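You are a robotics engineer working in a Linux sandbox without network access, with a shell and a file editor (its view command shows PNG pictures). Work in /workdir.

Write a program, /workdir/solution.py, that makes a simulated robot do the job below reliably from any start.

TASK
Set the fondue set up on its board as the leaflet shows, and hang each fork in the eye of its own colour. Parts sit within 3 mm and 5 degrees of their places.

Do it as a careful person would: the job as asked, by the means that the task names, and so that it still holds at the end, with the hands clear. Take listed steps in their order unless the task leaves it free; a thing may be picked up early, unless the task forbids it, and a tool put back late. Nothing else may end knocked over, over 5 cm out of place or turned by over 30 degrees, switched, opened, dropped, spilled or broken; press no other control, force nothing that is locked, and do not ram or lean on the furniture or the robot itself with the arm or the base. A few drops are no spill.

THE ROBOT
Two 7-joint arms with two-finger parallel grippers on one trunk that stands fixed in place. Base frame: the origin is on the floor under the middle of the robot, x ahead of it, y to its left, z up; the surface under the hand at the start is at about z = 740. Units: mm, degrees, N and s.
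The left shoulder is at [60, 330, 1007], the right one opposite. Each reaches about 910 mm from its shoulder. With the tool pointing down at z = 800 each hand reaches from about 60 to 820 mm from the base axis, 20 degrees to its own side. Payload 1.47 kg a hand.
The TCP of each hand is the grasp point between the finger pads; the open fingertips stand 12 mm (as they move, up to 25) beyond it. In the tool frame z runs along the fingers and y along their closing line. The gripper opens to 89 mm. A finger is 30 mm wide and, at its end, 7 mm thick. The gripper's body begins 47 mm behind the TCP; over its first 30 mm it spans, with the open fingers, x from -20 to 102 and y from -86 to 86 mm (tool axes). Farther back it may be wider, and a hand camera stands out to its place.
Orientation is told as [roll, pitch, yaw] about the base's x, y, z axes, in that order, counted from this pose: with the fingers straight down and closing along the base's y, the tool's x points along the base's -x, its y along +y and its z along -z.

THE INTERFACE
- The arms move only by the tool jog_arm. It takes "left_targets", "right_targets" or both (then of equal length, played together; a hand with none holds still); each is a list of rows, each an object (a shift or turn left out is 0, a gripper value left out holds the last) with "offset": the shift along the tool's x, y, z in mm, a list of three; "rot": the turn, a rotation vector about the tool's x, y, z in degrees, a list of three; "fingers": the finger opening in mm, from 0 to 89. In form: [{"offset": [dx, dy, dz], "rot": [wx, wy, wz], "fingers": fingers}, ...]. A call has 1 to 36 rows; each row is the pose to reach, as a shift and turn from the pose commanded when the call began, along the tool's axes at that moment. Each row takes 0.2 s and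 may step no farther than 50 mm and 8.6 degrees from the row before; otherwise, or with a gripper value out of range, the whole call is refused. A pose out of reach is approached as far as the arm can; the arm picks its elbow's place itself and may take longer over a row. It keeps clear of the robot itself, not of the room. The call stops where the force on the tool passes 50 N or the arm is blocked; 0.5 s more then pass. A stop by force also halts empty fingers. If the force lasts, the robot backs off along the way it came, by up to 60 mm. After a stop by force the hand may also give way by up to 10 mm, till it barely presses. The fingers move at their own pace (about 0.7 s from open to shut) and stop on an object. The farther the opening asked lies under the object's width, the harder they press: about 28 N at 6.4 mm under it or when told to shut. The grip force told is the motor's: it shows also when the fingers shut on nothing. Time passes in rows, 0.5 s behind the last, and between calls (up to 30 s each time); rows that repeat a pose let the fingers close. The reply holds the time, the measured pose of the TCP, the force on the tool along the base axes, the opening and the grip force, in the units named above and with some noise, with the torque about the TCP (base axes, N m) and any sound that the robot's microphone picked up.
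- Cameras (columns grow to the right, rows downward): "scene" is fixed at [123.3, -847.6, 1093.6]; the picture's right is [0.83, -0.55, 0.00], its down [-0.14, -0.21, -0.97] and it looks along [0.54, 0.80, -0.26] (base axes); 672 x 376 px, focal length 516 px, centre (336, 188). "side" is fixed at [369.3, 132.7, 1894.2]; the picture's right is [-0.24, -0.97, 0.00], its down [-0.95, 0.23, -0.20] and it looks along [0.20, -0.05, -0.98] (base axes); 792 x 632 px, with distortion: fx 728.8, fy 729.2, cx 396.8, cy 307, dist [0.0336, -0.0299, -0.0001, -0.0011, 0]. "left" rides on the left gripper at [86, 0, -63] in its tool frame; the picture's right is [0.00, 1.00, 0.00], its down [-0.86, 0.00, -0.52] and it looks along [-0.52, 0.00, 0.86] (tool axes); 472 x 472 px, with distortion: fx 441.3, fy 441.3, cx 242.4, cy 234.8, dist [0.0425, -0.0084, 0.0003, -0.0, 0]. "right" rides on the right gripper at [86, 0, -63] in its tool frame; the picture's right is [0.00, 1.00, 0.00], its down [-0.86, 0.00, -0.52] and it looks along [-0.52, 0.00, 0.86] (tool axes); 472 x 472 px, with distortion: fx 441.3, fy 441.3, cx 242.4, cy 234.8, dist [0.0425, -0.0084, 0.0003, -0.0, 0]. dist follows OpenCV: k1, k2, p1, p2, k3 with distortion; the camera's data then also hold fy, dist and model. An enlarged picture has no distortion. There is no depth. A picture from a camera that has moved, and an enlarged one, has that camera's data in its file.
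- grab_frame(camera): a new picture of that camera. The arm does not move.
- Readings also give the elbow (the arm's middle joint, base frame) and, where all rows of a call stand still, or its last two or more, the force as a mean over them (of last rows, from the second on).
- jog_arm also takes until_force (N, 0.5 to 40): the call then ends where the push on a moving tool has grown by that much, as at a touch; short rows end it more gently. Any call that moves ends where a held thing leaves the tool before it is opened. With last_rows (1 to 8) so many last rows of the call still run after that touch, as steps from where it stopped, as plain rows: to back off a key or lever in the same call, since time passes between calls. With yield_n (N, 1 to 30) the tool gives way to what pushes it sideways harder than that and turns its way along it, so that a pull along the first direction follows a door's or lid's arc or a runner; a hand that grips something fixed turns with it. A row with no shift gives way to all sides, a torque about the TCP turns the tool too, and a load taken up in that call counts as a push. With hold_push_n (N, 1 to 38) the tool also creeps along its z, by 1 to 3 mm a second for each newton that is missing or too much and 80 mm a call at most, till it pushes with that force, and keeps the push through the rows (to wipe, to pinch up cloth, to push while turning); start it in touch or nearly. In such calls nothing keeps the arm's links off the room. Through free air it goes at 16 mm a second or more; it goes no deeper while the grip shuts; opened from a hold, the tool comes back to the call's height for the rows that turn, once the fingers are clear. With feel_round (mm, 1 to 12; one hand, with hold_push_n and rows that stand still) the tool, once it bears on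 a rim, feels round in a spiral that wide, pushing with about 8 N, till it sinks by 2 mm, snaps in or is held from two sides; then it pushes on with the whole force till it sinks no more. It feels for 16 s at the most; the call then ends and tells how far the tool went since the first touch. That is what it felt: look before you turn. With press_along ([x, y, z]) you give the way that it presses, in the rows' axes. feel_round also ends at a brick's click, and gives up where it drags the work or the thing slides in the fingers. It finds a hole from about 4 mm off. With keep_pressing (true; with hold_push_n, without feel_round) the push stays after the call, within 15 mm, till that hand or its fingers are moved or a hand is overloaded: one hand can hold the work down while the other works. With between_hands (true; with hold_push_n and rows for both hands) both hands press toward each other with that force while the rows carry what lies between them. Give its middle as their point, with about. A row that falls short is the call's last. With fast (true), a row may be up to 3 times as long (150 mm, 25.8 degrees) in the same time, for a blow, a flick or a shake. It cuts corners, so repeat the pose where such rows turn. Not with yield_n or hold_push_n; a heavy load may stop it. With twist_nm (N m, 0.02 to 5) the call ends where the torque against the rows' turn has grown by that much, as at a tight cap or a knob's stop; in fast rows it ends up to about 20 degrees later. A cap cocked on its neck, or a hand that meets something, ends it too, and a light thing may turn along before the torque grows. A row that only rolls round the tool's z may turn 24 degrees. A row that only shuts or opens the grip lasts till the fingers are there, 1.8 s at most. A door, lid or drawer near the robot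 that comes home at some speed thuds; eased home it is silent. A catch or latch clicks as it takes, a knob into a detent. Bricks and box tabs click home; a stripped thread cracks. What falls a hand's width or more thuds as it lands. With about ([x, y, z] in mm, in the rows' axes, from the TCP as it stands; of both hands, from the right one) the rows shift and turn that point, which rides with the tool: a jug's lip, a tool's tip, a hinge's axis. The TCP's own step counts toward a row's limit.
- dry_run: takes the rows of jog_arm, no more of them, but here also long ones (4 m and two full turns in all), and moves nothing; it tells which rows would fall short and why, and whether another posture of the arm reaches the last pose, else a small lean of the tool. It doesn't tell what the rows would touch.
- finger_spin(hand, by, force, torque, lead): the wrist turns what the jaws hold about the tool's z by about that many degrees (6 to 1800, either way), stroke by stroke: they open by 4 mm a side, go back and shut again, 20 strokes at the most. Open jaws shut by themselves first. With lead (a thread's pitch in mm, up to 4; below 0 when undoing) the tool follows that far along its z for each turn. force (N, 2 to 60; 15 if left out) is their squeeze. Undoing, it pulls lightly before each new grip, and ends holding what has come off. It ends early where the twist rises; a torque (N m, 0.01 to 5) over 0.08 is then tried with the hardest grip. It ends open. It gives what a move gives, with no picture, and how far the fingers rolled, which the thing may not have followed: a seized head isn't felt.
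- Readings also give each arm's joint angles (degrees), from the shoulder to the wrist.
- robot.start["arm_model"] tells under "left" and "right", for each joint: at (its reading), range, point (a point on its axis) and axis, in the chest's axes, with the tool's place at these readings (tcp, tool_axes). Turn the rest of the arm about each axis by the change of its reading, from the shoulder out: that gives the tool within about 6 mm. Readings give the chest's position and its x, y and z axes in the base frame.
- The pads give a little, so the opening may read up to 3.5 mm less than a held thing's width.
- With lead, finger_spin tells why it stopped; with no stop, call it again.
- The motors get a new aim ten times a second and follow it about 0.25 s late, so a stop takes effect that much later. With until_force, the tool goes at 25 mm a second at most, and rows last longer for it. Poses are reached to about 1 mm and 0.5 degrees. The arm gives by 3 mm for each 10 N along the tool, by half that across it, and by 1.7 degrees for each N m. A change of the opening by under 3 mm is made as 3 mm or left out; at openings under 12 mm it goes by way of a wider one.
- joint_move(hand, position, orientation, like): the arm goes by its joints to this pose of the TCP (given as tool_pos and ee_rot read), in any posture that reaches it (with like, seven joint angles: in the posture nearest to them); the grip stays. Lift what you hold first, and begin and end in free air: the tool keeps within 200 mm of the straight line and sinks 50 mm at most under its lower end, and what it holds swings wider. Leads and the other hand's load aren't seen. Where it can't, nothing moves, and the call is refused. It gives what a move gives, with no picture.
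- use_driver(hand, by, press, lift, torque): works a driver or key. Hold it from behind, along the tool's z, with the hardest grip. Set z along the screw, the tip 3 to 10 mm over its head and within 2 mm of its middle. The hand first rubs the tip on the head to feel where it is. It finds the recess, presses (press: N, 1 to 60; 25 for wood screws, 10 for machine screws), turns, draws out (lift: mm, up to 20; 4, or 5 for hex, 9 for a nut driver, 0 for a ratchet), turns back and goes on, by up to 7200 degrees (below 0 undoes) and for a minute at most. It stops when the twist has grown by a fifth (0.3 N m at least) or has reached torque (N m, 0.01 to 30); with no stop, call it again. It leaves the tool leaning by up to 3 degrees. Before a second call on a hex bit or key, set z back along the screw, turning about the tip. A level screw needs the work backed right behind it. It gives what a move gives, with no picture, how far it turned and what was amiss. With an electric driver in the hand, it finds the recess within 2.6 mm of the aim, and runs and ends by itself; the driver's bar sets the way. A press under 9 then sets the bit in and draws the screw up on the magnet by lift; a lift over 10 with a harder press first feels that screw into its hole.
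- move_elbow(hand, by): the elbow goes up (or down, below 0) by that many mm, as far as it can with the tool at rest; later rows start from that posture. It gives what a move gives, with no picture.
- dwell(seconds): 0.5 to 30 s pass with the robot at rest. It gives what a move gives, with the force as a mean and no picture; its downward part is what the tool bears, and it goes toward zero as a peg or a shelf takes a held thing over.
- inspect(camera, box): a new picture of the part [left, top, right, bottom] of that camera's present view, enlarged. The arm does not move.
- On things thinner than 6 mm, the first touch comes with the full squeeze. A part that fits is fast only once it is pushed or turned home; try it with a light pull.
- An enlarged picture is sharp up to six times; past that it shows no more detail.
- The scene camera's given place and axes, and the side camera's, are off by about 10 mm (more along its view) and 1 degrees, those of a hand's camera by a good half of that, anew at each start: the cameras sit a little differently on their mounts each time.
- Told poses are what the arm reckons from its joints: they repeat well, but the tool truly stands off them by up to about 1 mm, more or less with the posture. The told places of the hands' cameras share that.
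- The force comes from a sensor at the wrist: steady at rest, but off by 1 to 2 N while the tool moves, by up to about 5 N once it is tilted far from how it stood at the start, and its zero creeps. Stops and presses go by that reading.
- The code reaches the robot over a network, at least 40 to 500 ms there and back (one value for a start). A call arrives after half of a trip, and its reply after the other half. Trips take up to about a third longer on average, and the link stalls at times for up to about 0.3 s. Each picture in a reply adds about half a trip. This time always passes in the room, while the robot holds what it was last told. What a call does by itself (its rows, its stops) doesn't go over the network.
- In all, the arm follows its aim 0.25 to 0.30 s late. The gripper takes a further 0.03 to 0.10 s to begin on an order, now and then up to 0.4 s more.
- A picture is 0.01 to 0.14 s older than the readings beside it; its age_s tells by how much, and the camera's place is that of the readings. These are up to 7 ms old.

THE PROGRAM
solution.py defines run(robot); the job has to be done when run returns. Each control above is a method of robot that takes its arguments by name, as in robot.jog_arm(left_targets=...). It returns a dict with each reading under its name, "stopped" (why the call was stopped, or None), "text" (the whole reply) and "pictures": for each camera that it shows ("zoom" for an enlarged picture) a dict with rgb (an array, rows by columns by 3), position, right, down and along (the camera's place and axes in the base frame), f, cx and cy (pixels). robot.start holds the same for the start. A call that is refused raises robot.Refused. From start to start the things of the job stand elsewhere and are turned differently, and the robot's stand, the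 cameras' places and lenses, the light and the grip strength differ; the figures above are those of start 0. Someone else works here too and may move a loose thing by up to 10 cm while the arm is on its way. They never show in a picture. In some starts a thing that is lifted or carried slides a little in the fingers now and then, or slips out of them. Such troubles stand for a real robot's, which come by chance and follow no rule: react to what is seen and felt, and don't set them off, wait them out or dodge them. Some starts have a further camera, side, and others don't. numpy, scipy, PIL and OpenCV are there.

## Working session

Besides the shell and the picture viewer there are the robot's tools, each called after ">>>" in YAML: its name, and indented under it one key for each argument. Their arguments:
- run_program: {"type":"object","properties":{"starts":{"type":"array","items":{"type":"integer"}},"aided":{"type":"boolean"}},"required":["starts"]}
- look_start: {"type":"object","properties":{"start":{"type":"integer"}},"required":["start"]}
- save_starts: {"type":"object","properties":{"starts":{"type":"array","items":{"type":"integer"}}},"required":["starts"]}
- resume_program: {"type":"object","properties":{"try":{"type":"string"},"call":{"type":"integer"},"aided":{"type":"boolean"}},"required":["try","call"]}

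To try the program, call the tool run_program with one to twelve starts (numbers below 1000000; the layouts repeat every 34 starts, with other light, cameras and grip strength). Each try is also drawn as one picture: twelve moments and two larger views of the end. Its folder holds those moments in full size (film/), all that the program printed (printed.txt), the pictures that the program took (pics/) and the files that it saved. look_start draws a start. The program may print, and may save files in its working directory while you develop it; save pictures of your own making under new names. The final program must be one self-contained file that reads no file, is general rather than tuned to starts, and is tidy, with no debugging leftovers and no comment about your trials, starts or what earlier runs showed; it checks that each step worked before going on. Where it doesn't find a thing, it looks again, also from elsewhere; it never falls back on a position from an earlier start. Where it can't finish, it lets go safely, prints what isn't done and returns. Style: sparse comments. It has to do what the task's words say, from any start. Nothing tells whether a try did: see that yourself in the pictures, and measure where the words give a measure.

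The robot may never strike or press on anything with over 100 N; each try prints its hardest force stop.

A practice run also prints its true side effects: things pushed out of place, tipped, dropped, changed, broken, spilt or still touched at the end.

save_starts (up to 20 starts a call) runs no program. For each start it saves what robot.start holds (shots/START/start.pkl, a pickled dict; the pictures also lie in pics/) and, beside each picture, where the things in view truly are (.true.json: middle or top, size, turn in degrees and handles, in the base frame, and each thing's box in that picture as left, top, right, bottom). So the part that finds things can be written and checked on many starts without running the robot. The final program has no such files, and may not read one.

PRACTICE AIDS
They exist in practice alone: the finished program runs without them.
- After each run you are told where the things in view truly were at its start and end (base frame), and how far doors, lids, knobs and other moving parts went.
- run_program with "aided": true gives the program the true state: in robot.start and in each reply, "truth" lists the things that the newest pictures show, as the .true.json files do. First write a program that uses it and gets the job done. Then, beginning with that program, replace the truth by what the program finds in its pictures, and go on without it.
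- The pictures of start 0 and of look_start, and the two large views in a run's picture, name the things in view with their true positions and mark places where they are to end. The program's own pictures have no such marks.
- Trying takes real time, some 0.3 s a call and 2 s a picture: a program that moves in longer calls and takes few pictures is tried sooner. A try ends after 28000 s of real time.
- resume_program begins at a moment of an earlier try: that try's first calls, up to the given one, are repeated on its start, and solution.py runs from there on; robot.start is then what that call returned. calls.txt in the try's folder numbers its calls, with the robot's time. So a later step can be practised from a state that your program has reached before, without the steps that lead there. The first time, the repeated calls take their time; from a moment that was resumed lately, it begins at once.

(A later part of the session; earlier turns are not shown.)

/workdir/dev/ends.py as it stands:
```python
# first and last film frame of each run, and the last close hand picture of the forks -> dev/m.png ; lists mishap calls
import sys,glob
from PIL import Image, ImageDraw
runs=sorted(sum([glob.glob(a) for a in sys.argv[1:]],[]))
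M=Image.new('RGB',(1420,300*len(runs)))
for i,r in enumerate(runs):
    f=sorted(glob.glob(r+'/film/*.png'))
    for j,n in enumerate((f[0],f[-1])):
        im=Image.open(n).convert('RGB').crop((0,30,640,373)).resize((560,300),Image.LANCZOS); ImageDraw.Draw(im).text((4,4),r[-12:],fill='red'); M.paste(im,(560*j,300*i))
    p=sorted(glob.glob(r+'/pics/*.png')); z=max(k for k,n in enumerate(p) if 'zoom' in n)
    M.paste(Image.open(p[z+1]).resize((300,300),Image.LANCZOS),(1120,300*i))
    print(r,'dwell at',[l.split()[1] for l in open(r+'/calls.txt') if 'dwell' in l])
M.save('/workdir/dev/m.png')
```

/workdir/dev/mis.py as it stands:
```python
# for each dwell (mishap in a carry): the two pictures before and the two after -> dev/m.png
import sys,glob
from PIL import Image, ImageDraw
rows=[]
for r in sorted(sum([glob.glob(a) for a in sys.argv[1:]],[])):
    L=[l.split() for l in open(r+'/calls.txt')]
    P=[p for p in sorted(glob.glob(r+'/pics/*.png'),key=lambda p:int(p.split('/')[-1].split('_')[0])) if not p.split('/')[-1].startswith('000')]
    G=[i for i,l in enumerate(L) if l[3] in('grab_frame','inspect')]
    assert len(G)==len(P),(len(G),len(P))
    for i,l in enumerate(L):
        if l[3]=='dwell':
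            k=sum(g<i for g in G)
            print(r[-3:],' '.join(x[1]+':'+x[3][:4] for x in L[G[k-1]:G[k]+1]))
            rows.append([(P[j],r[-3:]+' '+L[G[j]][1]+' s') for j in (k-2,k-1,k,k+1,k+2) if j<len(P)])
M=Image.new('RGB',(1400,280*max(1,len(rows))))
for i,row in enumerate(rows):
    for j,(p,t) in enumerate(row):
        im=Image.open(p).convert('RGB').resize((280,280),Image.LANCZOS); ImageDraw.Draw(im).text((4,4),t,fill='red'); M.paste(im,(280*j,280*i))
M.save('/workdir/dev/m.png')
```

View /workdir/dev/m.png

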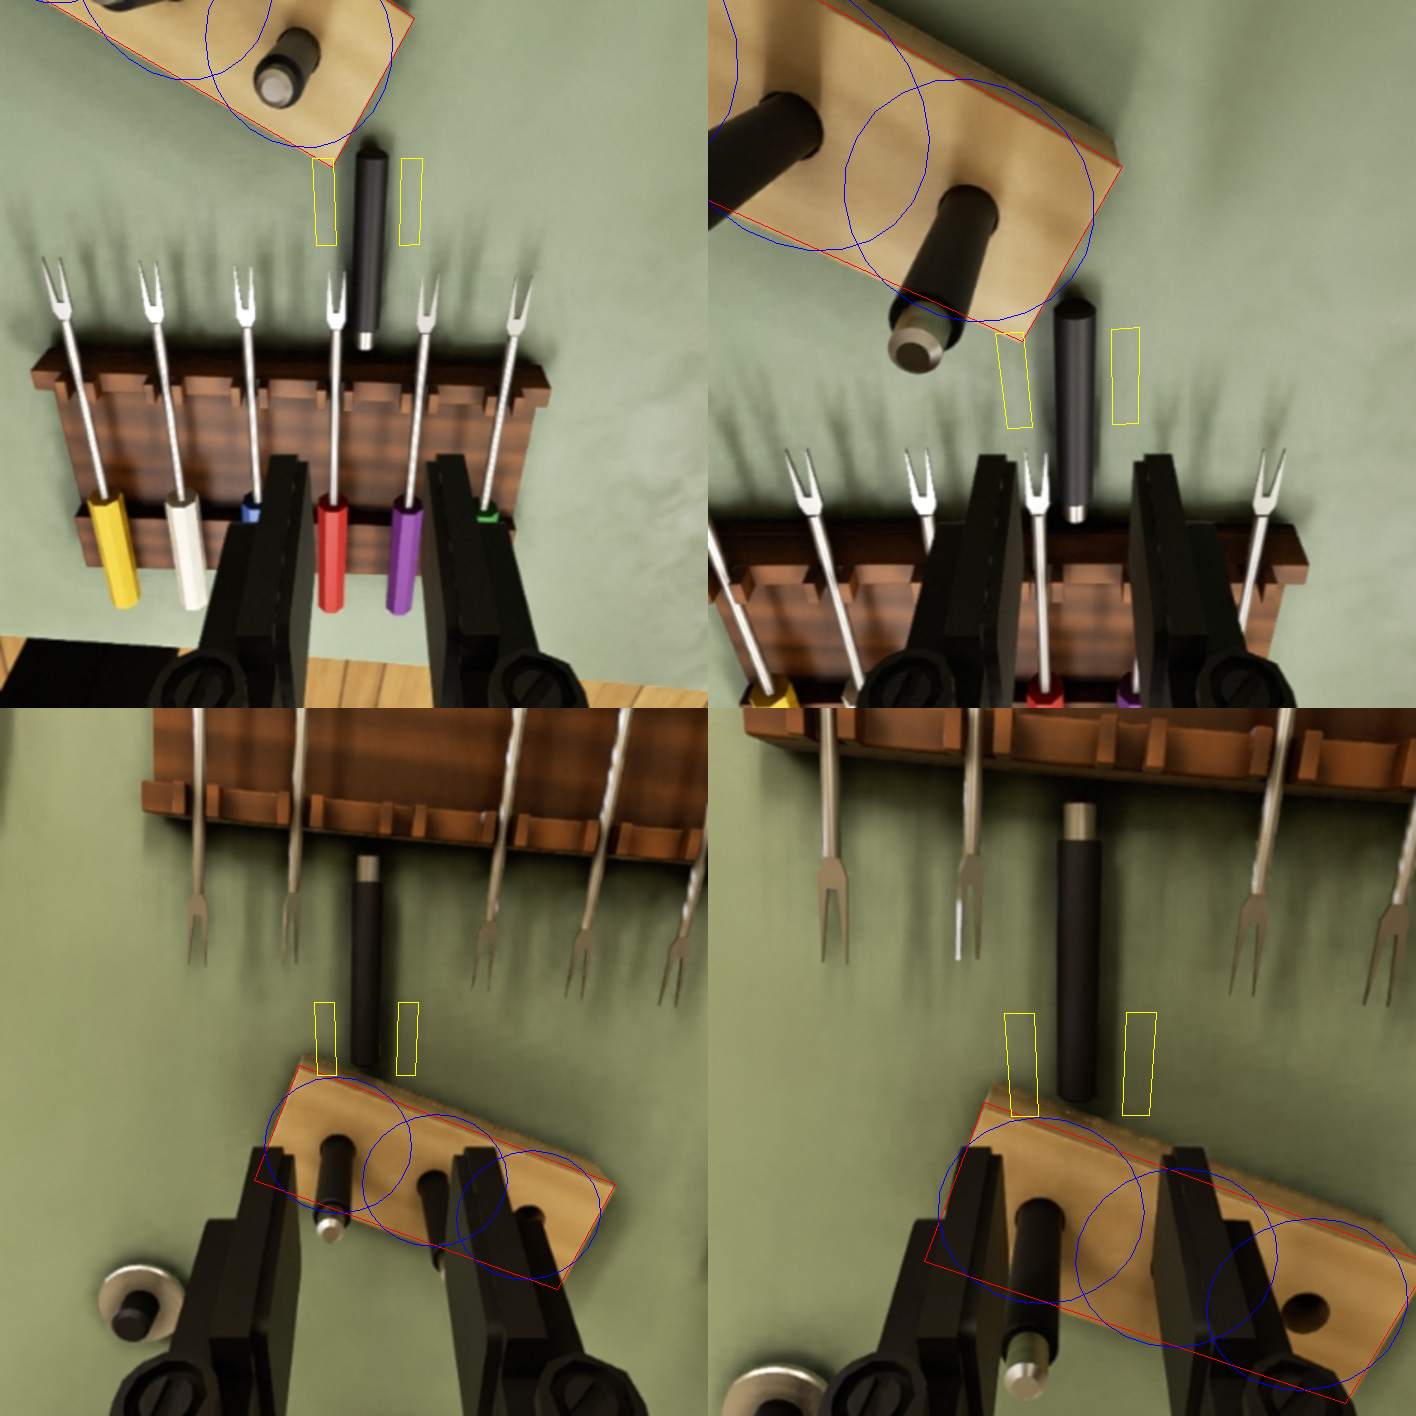

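```bash
cd /workdir && wc -l src/*.py && grep -n "def note" -A45 src/*.py | head -120
```

```text
   141 src/a_base.py
   375 src/b_arm.py
   494 src/c_vision.py
   126 src/d_shapes.py
   245 src/e_things.py
   886 src/f_job.py
  2267 total
src/f_job.py:250:    def note(self, thing, pose, looks, views):
src/f_job.py-251-        """Records where a loose thing is, and what it rests on."""
src/f_job.py-252-        thing.pose, thing.looks = pose, looks
src/f_job.py-253-        if looks is LEG_IN_BLOCK:
src/f_job.py-254-            thing.holder = [prism(pose, TABLE + 25, 28)]
src/f_job.py-255-        elif thing.kind.hangs and not self.surveyed:
src/f_job.py-256-            thing.holder = [rod(*apply(pose, ends), radius, TABLE + top) for ends, radius, top in RACK_PARTS]
src/f_job.py-257-        elif thing.kind.shape is RING and (thing.holder or not self.surveyed):
src/f_job.py-258-            with suppress(Setback):
src/f_job.py-259-                slat = self.find_slat(views, pose, 91)
src/f_job.py-260-                thing.holder = [prism(slat, TABLE + 12, half=(60, 19))]
src/f_job.py-261-                self.slat = slat if self.slat is None else self.slat
src/f_job.py-262-
src/f_job.py-263-    def find_slat(self, views, near, span):
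src/f_job.py-264-        stages = [((span, span, 90), (7, 7, 9)), ((6, 6, 8), (2, 2, 2))]
src/f_job.py-265-        slat, score = best_painted(views, SLAT, shift(*near[:2, 3], TABLE), stages, self.brink + 15)
src/f_job.py-266-        if score < 0.72:
src/f_job.py-267-            raise Setback("the slat is not to be seen")
src/f_job.py-268-        return slat
src/f_job.py-269-
src/f_job.py-270-    def rests(self, thing):
src/f_job.py-271-        return thing.kind.rests + [(shift(z=TABLE + thing.place[2, 3]), thing.kind.shape.bare)]
src/f_job.py-272-
src/f_job.py-273-    def find(self, thing, hints):
src/f_job.py-274-        """Looks for a thing until there is no doubt; if doubt remains, the likeliest finding is taken."""
src/f_job.py-275-        best, trust = None, 0.0
src/f_job.py-276-        for finding in filter(None, self.findings(thing, hints)):
src/f_job.py-277-            seated = thing.kind.rod is not None and thing.fits(finding.seen.pose, finding.board)
src/f_job.py-278-            let_downs = sum(offset(finding.seen.pose, pose) < 15 for pose in thing.blanks)
src/f_job.py-279-            merit = (finding.seen.edges + 0.1 * seated) * 0.85 ** max(let_downs - 1, 0)
src/f_job.py-280-            if merit > trust:
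src/f_job.py-281-                best, trust = finding, merit
src/f_job.py-282-            if trust > thing.kind.sure:
src/f_job.py-283-                break
src/f_job.py-284-        if best is None:
src/f_job.py-285-            raise DeadEnd("it is not to be seen")
src/f_job.py-286-        if not thing.settle(best.seen.pose, best.board):
src/f_job.py-287-            self.note(thing, best.seen.pose, best.looks, best.views)
src/f_job.py-288-
src/f_job.py-289-    def findings(self, thing, hints):
src/f_job.py-290-        """Examines the thing's place, what may be it round the hints, and then what may be it all over the table."""
src/f_job.py-291-        kind, place, tried = thing.kind, self.board @ thing.place, []
src/f_job.py-292-        if any(offset(hint, place) < 110 for hint in hints):
src/f_job.py-293-            with suppress(OutOfReach):
src/f_job.py-294-                yield self.examine(thing, [(turned_like(place, hints[-1], kind.period), kind.shape.bare)])
src/f_job.py-295-        for view in itertools.chain(self.views_round(hints), self.station_views(STATIONS + MORE_STATIONS)):
```

```bash
cd /workdir && cat src/e_things.py
```

```text
# ---------------------------------------------------------------- grips and things

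LYING = turn("y", -90)


@dataclass(eq=False)
class Grip:
    cost: float
    pose: np.ndarray  # of the tool, in the thing's frame
    width: float  # between the pads
    opening: float  # that clears the thing
    rough: bool = False  # the thing turns as it likes between the closing pads, so the width is a guess

    def clears(self, pose):
        """Whether the fingers are above the table when the thing has this pose."""
        tips = [(x, 0, fingertip(self.width)) for x in (15, -15)]
        return apply(pose @ self.pose, tips)[:, 2].min() > TABLE + 0.6


def pinch(bearing, tilt, low, top, width):
    """The tool's pose across a part's z axis; the pads bear on it between the heights low and top."""
    angle = np.radians(tilt)
    back = np.clip(0.4 * (top - low) / np.tan(max(angle, 0.01)), 7, 15 * np.cos(angle))
    return turn("z", bearing) @ shift(-back, 0, low) @ pointing(0, tilt) @ shift(15, 0, -fingertip(width))


def round_grips(low, top, width, opening, tilts):
    return [Grip(0.35 * tilt, pinch(bearing, tilt, low, top, width), width, opening)
            for bearing in range(-180, 180, 15) for tilt in tilts]


def knob_grips():
    """Grips on the snuffer. The flat ones reach farthest; their lower corners go past the short knob."""
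    flat = [Grip(0.35 * tilt, turn("z", bearing) @ shift(8) @ pinch(0, tilt, 12, 23, 15.5), 15.5, 32)
            for bearing in range(-180, 180, 15) for tilt in (54, 60, 65)]
    return round_grips(12, 23, 15.5, 32, (0, 12, 24, 36, 46)) + flat


def ring_grips():
    depths = [(0, -9, 0), (4, -9, 12), (9, -9, 24), (8, 0.8, 0)]
    return [Grip(cost, turn("z", lug + angle) @ shift(46.2) @ pinch(bearing, tilt, low, 7, 15), 14.5, 27)
            for lug in (90, 210, 330) for angle in (45, 60, 75) for bearing in (90, -90) for cost, low, tilt in depths]


def pot_grips():
    """Grips on the rim. They cost more where the camera looks away from the pot, and on the side of the fork tree."""
    rim = shift(63.5, 0, 68) @ turn("y", 10)
    return [Grip(0.45 * abs(tilt - 12) + 0.03 * abs(angle) + 8 * (angle * bearing > 7200) + 7 * (angle < -30),
                 turn("z", 180 + angle) @ rim @ pinch(bearing, tilt, -24 - tilt / 5, 0, 6), 7.5, 26)
            for angle in range(-135, 136, 15) for bearing in (90, -90) for tilt in (0, 15, 30)]


def end_grips(height, width, opening, depths, tilts):
    """Grips on a rod that lies with its x axis up; the camera looks along it, past its upper end."""
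    return [Grip(abs(tilt - tilts[0]) + 2 * (depths[0] - depth),
                 shift(-depth, 0, height) @ pointing(180, tilt) @ shift(-15, 0, -fingertip(width)), width, opening)
            for tilt in tilts for depth in depths]


def cross_grips(heights, width, opening, depths):
    """Grips from above on a lying rod."""
    return [Grip(0.3 * tilt + 3 * i + 2 * (depths[0] - depth),
                 shift(z=height) @ inverse(LYING) @ pinch(bearing, tilt, -depth, 6, width), width, opening)
            for i, height in enumerate(heights) for depth in depths for bearing in (0, 180) for tilt in (0, 15, 30, 45)]


def lengthwise_grips():
    """Grips on the two ends of a lying leg, for when it has rolled against something or out of easy reach."""
    rises = [(tilt, back, back * np.tan(np.radians(tilt))) for tilt in (0, 8, 14, 20, 28, 38, 50, 58)
             for back in range(0, 28, 3) if back < 30 * np.cos(np.radians(tilt)) - 1]
    return [Grip(6 + 0.1 * tilt + 0.6 * rise ** 2 + 0.3 * abs(back - 15) * (tilt < 10) + 8 * (back == 0),
                 shift(z=40) @ inverse(LYING) @ turn("z", side) @ shift(-back, 0, -5) @ pointing(0, tilt)
                 @ shift(15, 0, -fingertip(80)), 80, 89)
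            for side in (90, -90) for tilt, back, rise in rises if rise < 6.2]


def waist_grips(height, width):
    """Grips on a round part that lies over; they close on its level diameter, about which it is then righted."""
    return [Grip(0.4 * abs(aside) + 1.5 * (8 - depth),
                 shift(z=height) @ pointing(bearing, tilt) @ shift(aside, 0, depth - fingertip(width)),
                 width, width + 16)
            for bearing in (0, 180) for tilt in range(-180, 180, 10) for depth in (8, 4) for aside in (0, 9, -9)]


def rests(shape, height=0.0, pose=np.eye(4)):
    """(pose at x = y = 0, looks) on the table and on the board."""
    raised = replace(shape, paint=[("ground" if colour == "table" else colour, patch) for colour, patch in shape.paint])
    return [(shift(z=TABLE + height) @ pose, shape), (shift(z=TABLE + BOARD_TOP + height) @ pose, raised)]


def tipped_rests(shape, colours, radius, centre, heights):
    """The rests of a round part that lies over, from its centre's height at each lean. Its sides mirror the table."""
    found = []
    for lean, height in heights.items():
        pose = turn("y", -lean) @ shift(z=-centre)
        inner, outer = (apply(inverse(pose), discs(0, r, count=12)) for r in (0.5 * radius, 1.3 * radius + 8))
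        paint = [(colour, inner) for colour in colours] + [("table", outer)]
        found += rests(replace(shape, paint=paint, reach=radius * (lean < 180), contrast=0.62), height, pose)
    return found


@dataclass
class Rod:
    """What more there is to a long thing, which is stood up in the hand if it lies."""

    tail: Shape  # tells one end from the other
    end_grips: list


@dataclass(eq=False)
class Kind:
    shape: Shape
    radius: float
    extent: tuple  # along its z axis
    centre: float  # the height on its axis about which it is sought
    engage: float  # how deep it goes into its place
    grips: list  # while it stands
    rests: list  # the ways in which it may lie; the first is how it is laid out
    lying_grips: list = ()  # families of grips in which it can be moved while it lies over
    weight: float = 0.5
    period: float = 0.0  # the turn that brings it into the same place again; 0 if any will do
    sure: float = 0.67  # edges that agree as well as this are its own
    rod: Rod = None

    @property
    def hangs(self):
        return self.extent[0] < 0

    @property
    def sweep(self):
        return 126 if self.shape is POT else self.radius

    def depth(self, pose):
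        """How far it reaches below its origin."""
        return self.radius * np.sin(np.radians(lean_of(pose))) - min(np.multiply(self.extent, pose[2, 2]))

    def unrolled(self, pose):
        """The pose in the turn about its own axis that the grips reckon with, if that turn does not show."""
        if self.period or lean_of(pose) < 8:
            return pose
        return unrolled(pose) if lean_of(pose) < 172 else pose @ turn("z", yaw_of(pose))

    def middle(self, pose):
        return apply(pose, [(30 * (self.shape is POT), 0, self.centre)])[0]

    def viewpoint(self, pose, tool):
        view = viewpoint(self.middle(pose), tool, 200 + self.sweep * 0.8)
        return at_height(view, max(view[2, 3], TABLE + 170, tool[2, 3] + 60))

    def axis(self, pose, count):
        return apply(pose, np.outer(np.linspace(*self.extent, count), (0, 0, 1)))

    def rough_grips(self, pose):
        """Families of grips that take a lying thing askew."""
        def family(points, bearings, width, opening):
            floor, yaw = pose[2, 3] - self.depth(pose), yaw_of(pose)
            return [Grip(0.3 * tilt, inverse(pose) @ standing(x, y, floor, yaw) @ pinch(bearing, tilt, 1.5, 12, width),
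                         width, opening, True)
                    for x, y, _ in points for bearing in bearings for tilt in (0, 12, 24, 36, 48, 58)]

        if not self.rod:
            span = np.hypot(2 * self.radius, self.extent[1])
            return [family([self.middle(pose)], range(-180, 180, 15), 0.7 * span, min(span + 12, 89))]
        points = apply(pose, [(0, 0, self.centre + along) for along in (-24, -8, 8, 24)])
        return [family(points, (skew, -skew, 180 + skew, 180 - skew), 12, 22 + 0.8 * skew) for skew in (0, 15, 30, 45)]

    def balls(self, pose):
        return np.c_[self.axis(pose, 7), np.full(7, self.radius + 8)]

    def prisms(self, pose, lower=0.0):
        a, b = self.axis(pose, 2)
        top = max(a[2], b[2]) + self.radius * np.sin(np.radians(lean_of(pose))) - lower
        prisms = [rod(a, b, self.radius, top)]
        if self.shape is POT:
            prisms.append(rod(*apply(pose, [(75, 0, 58), (115, 0, 58)]), 12, top + lower))
        return prisms


@dataclass(eq=False)
class Thing:
    name: str
    kind: Kind
    place: np.ndarray  # in the board's frame
    pose: np.ndarray = None  # while it is loose and in sight
    looks: Shape = None  # as it lies there
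    sits: np.ndarray = None  # in the board's frame, once it is in place
    holder: list = field(default_factory=list)
    misses: list = field(default_factory=list)  # (hand, pose of its grip) of the tries that came to nothing
    blanks: list = field(default_factory=list)  # poses at which it was seen, and then could not be taken
    placings: int = 0
    laid_aside: bool = False

    def fits(self, pose, board):
        distance, angle = apart(turned_like(board @ self.place, pose, self.kind.period), pose)
        return distance < 2.6 and angle < (2.5 if self.placings < 3 else 4)

    def settle(self, pose, board):
        """Records that it sits in its place, if this pose is near enough to that."""
        if self.fits(pose, board):
            self.sits = inverse(board) @ pose
        return self.sits is not None


def fondue_set(board):
    """The things in the leaflet's order; of like things, the far ones come first."""
    def far_first(at):
        return -apply(board, [(*at, 0)])[0, :2] @ (1, 0.5)

    def stove(z, yaw=0):
        return standing(STOVE_X, 0, z, yaw)

    def fork(shape):
        ends = end_grips(29.5, 12.5, 22, (10.8, 8, 5.3, 4), (60, 64, 56, 68, 52))
        grips = [replace(grip, pose=turn("z", yaw) @ grip.pose) for yaw in range(0, 360, 15) for grip in ends[::4]]
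        shaft = [replace(grip, cost=grip.cost + 15) for grip in cross_grips((-60, -85, -110), 3.6, 14, (5.3, 4))]
        return Kind(shape, 6.5, (-150, 35), 0, 115, grips, rests(shape, RACK, LYING)[:1] + rests(shape, 6.5, LYING),
                    [cross_grips((-15, -28, 5, 22), 12.5, 22, (8, 5.3, 4)), shaft], sure=0.6, rod=Rod(SHAFT, ends))

    wood, steel = ["not table", "wood"], ["not ground"]
    bowl = Kind(BOWL, 29, (0, 26), 18, 6, round_grips(9, 25, 57.5, 74, (0, 12, 24, 36)),
                rests(BOWL) + tipped_rests(BOWL, wood, 29, 18, {90: 29, 180: 8}), [waist_grips(13, 57.5)])
    tin = Kind(TIN, 23.5, (0, 32), 22, 23, round_grips(24.5, 31.5, 46.5, 62, (0, 10, 20, 30)),
               rests(TIN) + tipped_rests(TIN, steel, 23.5, 22, {90: 23.5, 180: 10}), [waist_grips(16, 46.5)])
    cover = Kind(COVER, 29, (0, 14), 10, 10, round_grips(2.5, 13, 57.5, 74, (0, 12, 24, 33)),
                 rests(COVER) + tipped_rests(COVER, wood, 29, 10, {90: 29, 180: 4}), [waist_grips(5.5, 57.5)])
    snuffer = Kind(SNUFFER, 19, (0, 24), 11, 6, knob_grips(),
                   rests(SNUFFER) + tipped_rests(SNUFFER, steel, 19, 11, {129: 13.1, 180: 13}),
                   [waist_grips(7.5, 37.5)])
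    leg = Kind(LEG, 6, (0, 80), 35, 18, round_grips(46, 70, 11.5, 28, (12, 24, 36, 48, 57)),
               rests(LEG_IN_BLOCK, 5)[:1] + rests(LEG_LYING, 6, LYING @ shift(z=-35)) + rests(LEG),
               [cross_grips((35, 20, 55), 11.5, 28, (4.8, 3.5)), lengthwise_grips()],
               sure=0.48, rod=Rod(PIN, end_grips(62, 11.5, 28, (4.8, 3.5), (52, 48, 56, 60, 44))))
    ring = Kind(RING, 74, (0, 8), 6, 10, ring_grips(), rests(RING, 12)[:1] + rests(RING), weight=1, period=120)
    pot = Kind(POT, 66, (0, 69), 48, 10, pot_grips(), rests(POT), weight=4.5, period=360)
    guard = Kind(GUARD, 68, (0, 26), 18, 10, round_grips(13.5, 25, 78.5, 89, (0, 10, 20, 30)), rests(GUARD), weight=1)
    forks = {colour: fork(fork_shape(colour)) for colour in EYES}
    return [Thing("burner bowl", bowl, stove(20)), Thing("fuel tin", tin, stove(24)),
            Thing("burner cover", cover, stove(46)), Thing("snuffer", snuffer, stove(54)),
            *[Thing(f"leg {i + 1}", leg, shift(*at, 20)) for i, at in enumerate(sorted(SOCKETS, key=far_first))],
            Thing("stove ring", ring, stove(90)), Thing("pot", pot, stove(90, -90)),
            Thing("splash guard", guard, stove(149)),
            *[Thing(f"{colour} fork", forks[colour], shift(*EYES[colour], EYE_TOP + 35))
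              for colour in sorted(EYES, key=lambda colour: far_first(EYES[colour]))]]
```

```bash
cd /workdir && cp dev/final_v15.py solution.py && python -c "import ast;ast.parse(open('solution.py').read());print('parses')" && echo "truth/open refs: $(grep -cE 'truth|open\(|pickle' solution.py)"; for d in runs/05[78]_start*; do echo "$d: $(tail -n 1 $d/printed.txt 2>/dev/null | cut -c1-110)"; done; timeout 25 python dev/ends.py 'runs/05[78]_start80[6-9]*' 'runs/05[78]_start81[0-4]*'; ls -l dev/m.png
```

```text
parses
truth/open refs: 0
runs/057_start794: The fondue set is up.
runs/057_start795: The fondue set is up.
runs/057_start796: The fondue set is up.
runs/057_start797: The fondue set is up.
runs/057_start798: The fondue set is up.
runs/057_start799: 
runs/057_start800: The fondue set is up.
runs/057_start801: The fondue set is up.
runs/057_start802: The fondue set is up.
runs/057_start803: The fondue set is up.
runs/057_start804: The fondue set is up.
runs/057_start805: The fondue set is up.
runs/058_start799: The fondue set is up.
runs/058_start806: The fondue set is up.
runs/058_start807: The fondue set is up.
runs/058_start808: The fondue set is up.
runs/058_start809: The fondue set is up.
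runs/058_start810: The fondue set is up.
runs/058_start811: The fondue set is up.
runs/058_start812: The fondue set is up.
runs/058_start813: The fondue set is up.
runs/058_start814: The fondue set is up.
runs/058_start815: Not done: leg 2, leg 3, stove ring, pot, splash guard, green fork, yellow fork, blue fork, red fork, white for
runs/058_start806 dwell at []
runs/058_start807 dwell at []
runs/058_start808 dwell at []
runs/058_start809 dwell at []
runs/058_start810 dwell at []
runs/058_start811 dwell at []
runs/058_start812 dwell at []
runs/058_start813 dwell at []
runs/058_start814 dwell at ['579.1']
-rw-r--r-- 1 agent agent 4663723 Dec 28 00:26 dev/m.png
```

View /workdir/dev/m.png

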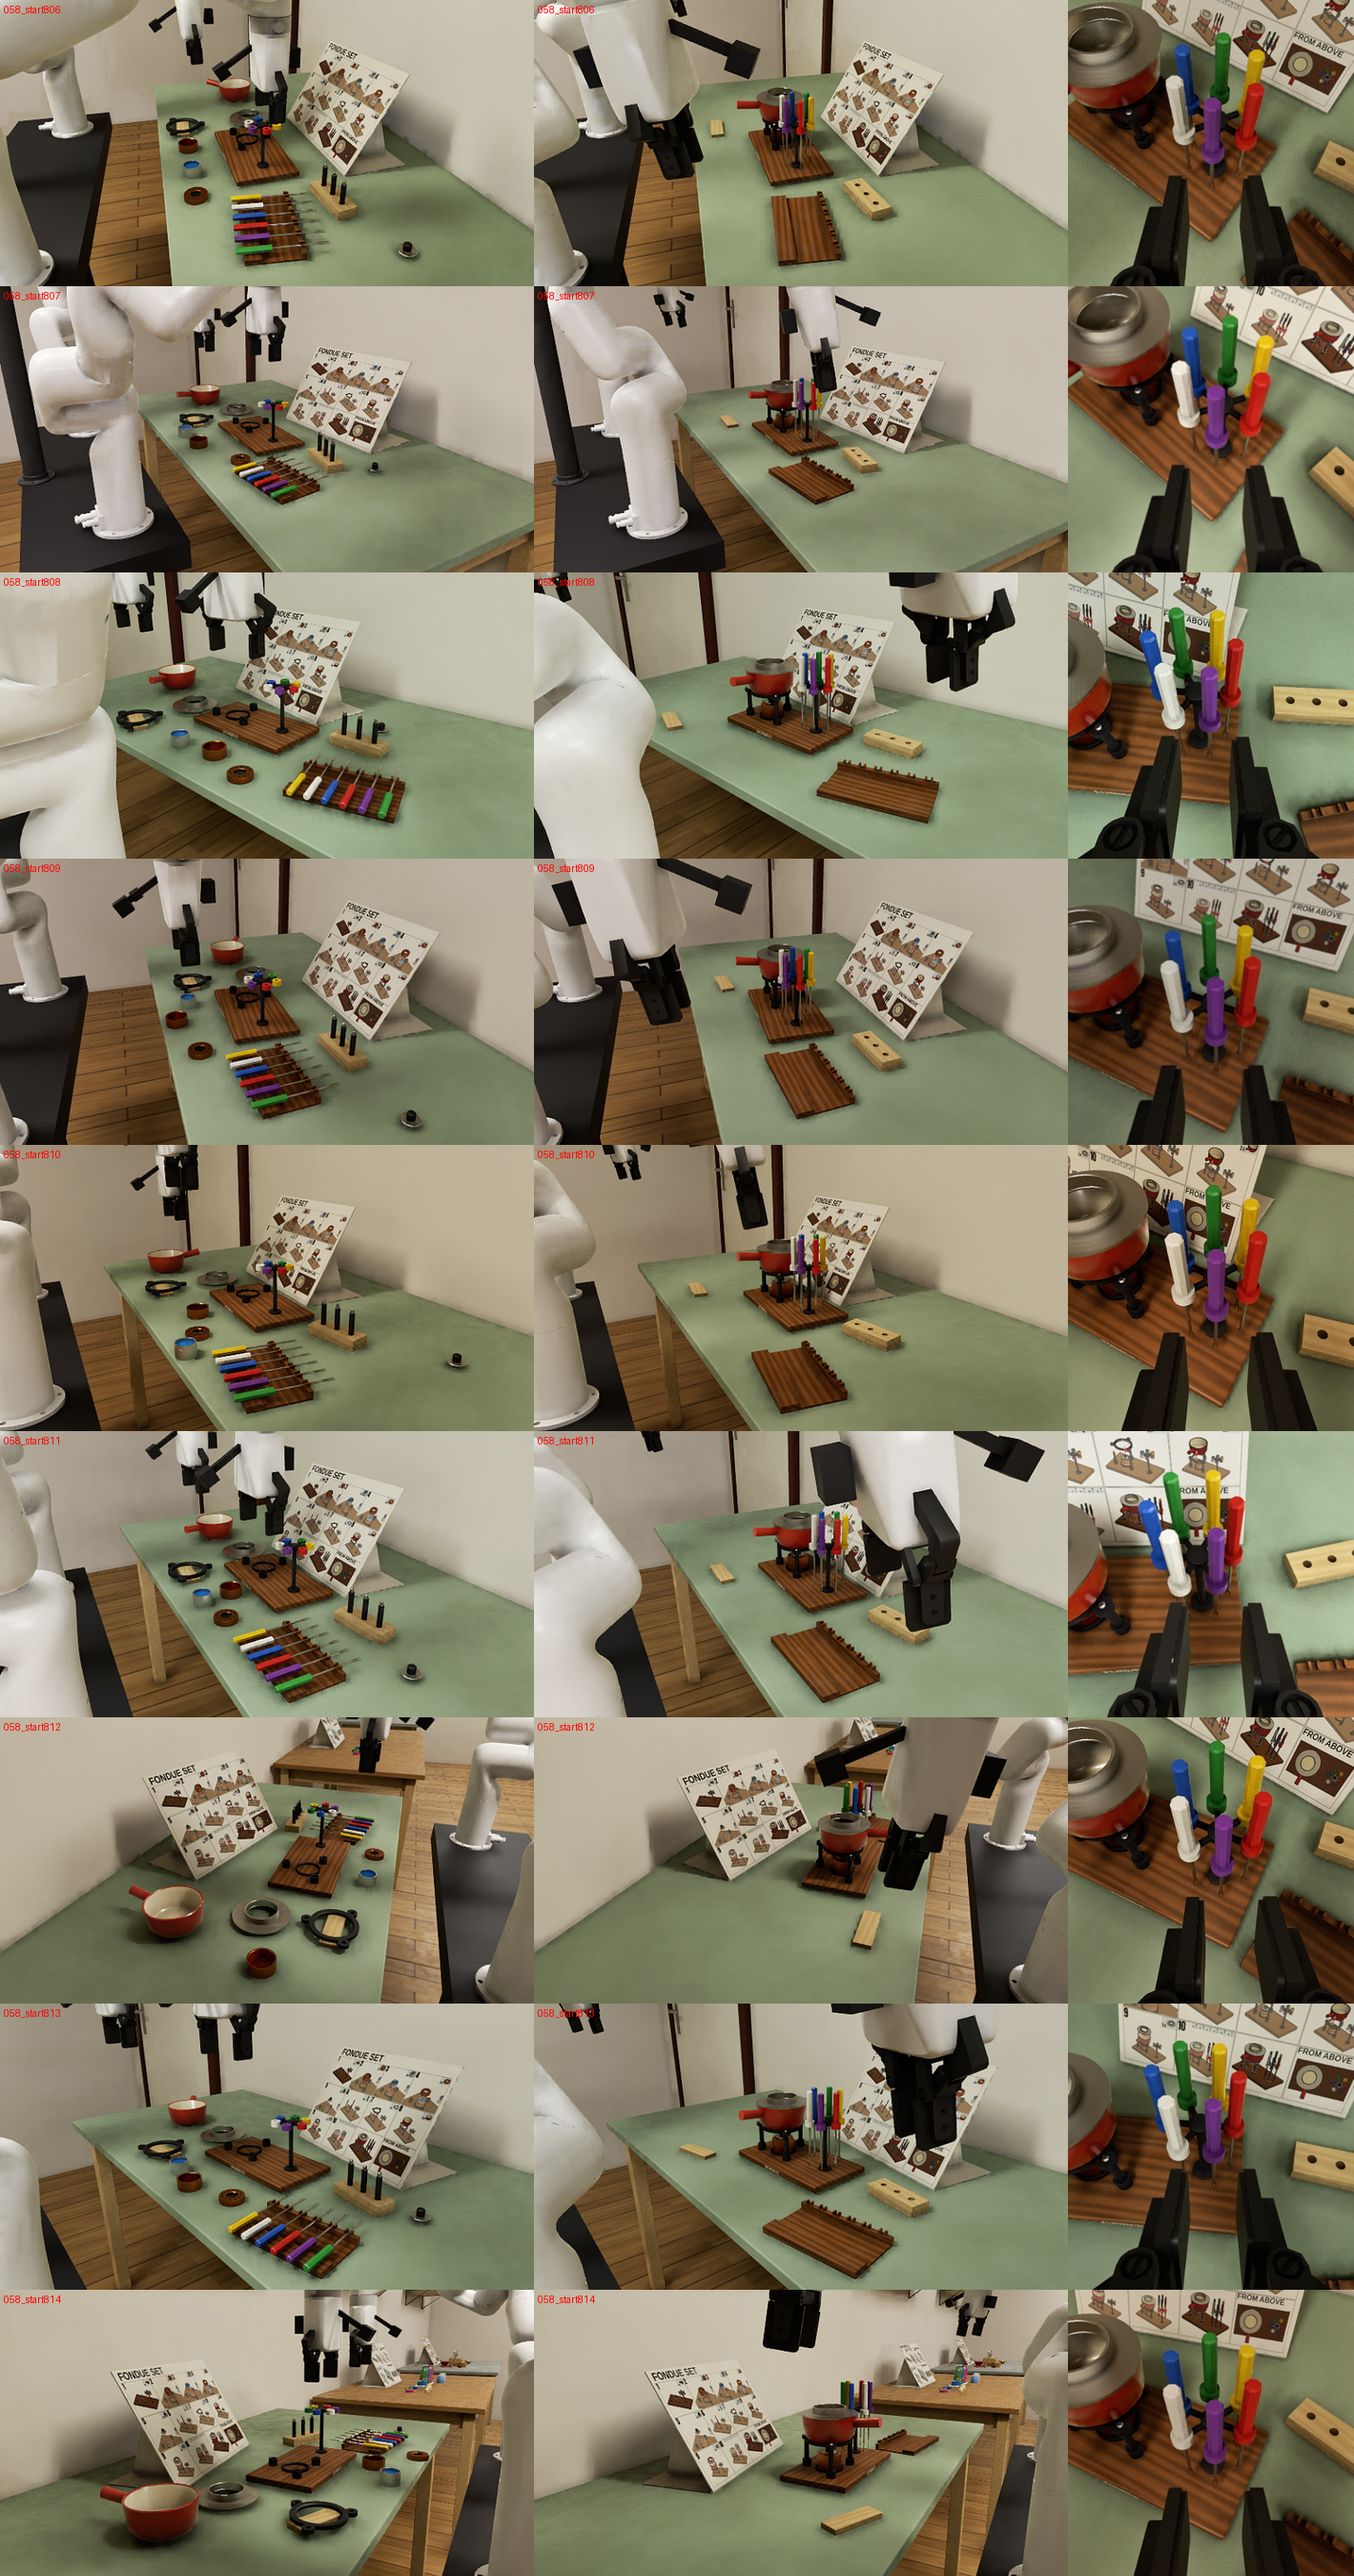

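```bash
cd /workdir && timeout 20 python dev/mis.py 'runs/058_start8*' 'runs/057_start*' | cut -c1-260; for d in runs/058_start8*; do echo "== $d"; head -n 8 $d/printed.txt | cut -c1-170; done; cmp solution.py dev/final_v15.py && echo same
```

```text
795 203.7:grab 205.2:jog_ 208.6:jog_ 210.4:jog_ 212.8:jog_ 214.5:dwel 215.6:jog_ 219.0:jog_ 220.9:join 222.7:jog_ 224.2:jog_ 224.5:grab
795 273.6:grab 275.2:jog_ 278.5:jog_ 279.9:jog_ 281.6:jog_ 283.3:dwel 284.4:jog_ 287.8:jog_ 290.3:join 291.9:join 293.4:join 294.9:jog_ 295.2:grab
795 339.7:grab 341.2:jog_ 344.5:jog_ 346.4:jog_ 348.3:jog_ 350.0:dwel 351.1:jog_ 354.5:jog_ 356.3:join 357.9:jog_ 359.4:jog_ 359.7:grab
801 278.6:grab 280.1:jog_ 283.4:jog_ 284.5:jog_ 286.1:jog_ 287.7:dwel 288.8:jog_ 291.9:jog_ 293.8:join 295.3:jog_ 296.8:jog_ 297.0:grab
801 452.2:grab 453.6:jog_ 456.9:jog_ 458.0:jog_ 459.6:jog_ 461.3:dwel 462.4:jog_ 465.1:jog_ 467.0:join 468.5:jog_ 470.0:jog_ 470.1:grab
801 834.7:grab 836.3:jog_ 839.7:jog_ 840.8:jog_ 842.1:jog_ 843.8:dwel 844.9:jog_ 847.9:jog_ 850.3:join 853.4:join 854.9:jog_ 856.4:jog_ 856.5:grab
814 570.3:grab 571.8:jog_ 575.1:jog_ 576.1:jog_ 577.5:jog_ 579.1:dwel 580.1:jog_ 583.0:jog_ 586.2:join 587.7:jog_ 589.1:jog_ 589.3:grab
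815 196.7:grab 198.6:jog_ 202.1:jog_ 204.0:jog_ 207.3:jog_ 209.2:dwel 210.6:jog_ 213.7:jog_ 216.0:join 217.7:jog_ 219.5:jog_ 219.9:grab
815 477.3:grab 479.1:jog_ 482.6:jog_ 484.2:jog_ 486.3:jog_ 488.2:dwel 489.5:jog_ 492.3:jog_ 494.3:join 496.2:join 498.0:join 499.8:join 502.0:jog_ 503.8:jog_ 504.3:grab
== runs/058_start806
The fondue set is up.
== runs/058_start807
The fondue set is up.
== runs/058_start808
The fondue set is up.
== runs/058_start809
The fondue set is up.
== runs/058_start810
The fondue set is up.
== runs/058_start811
The fondue set is up.
== runs/058_start812
The fondue set is up.
== runs/058_start813
The fondue set is up.
== runs/058_start814
The fondue set is up.
== runs/058_start815
The leg 2 is not in place: no hand can take it to its place
Not done: leg 2, leg 3, stove ring, pot, splash guard, green fork, yellow fork, blue fork, red fork, white fork, purple fork
same
```

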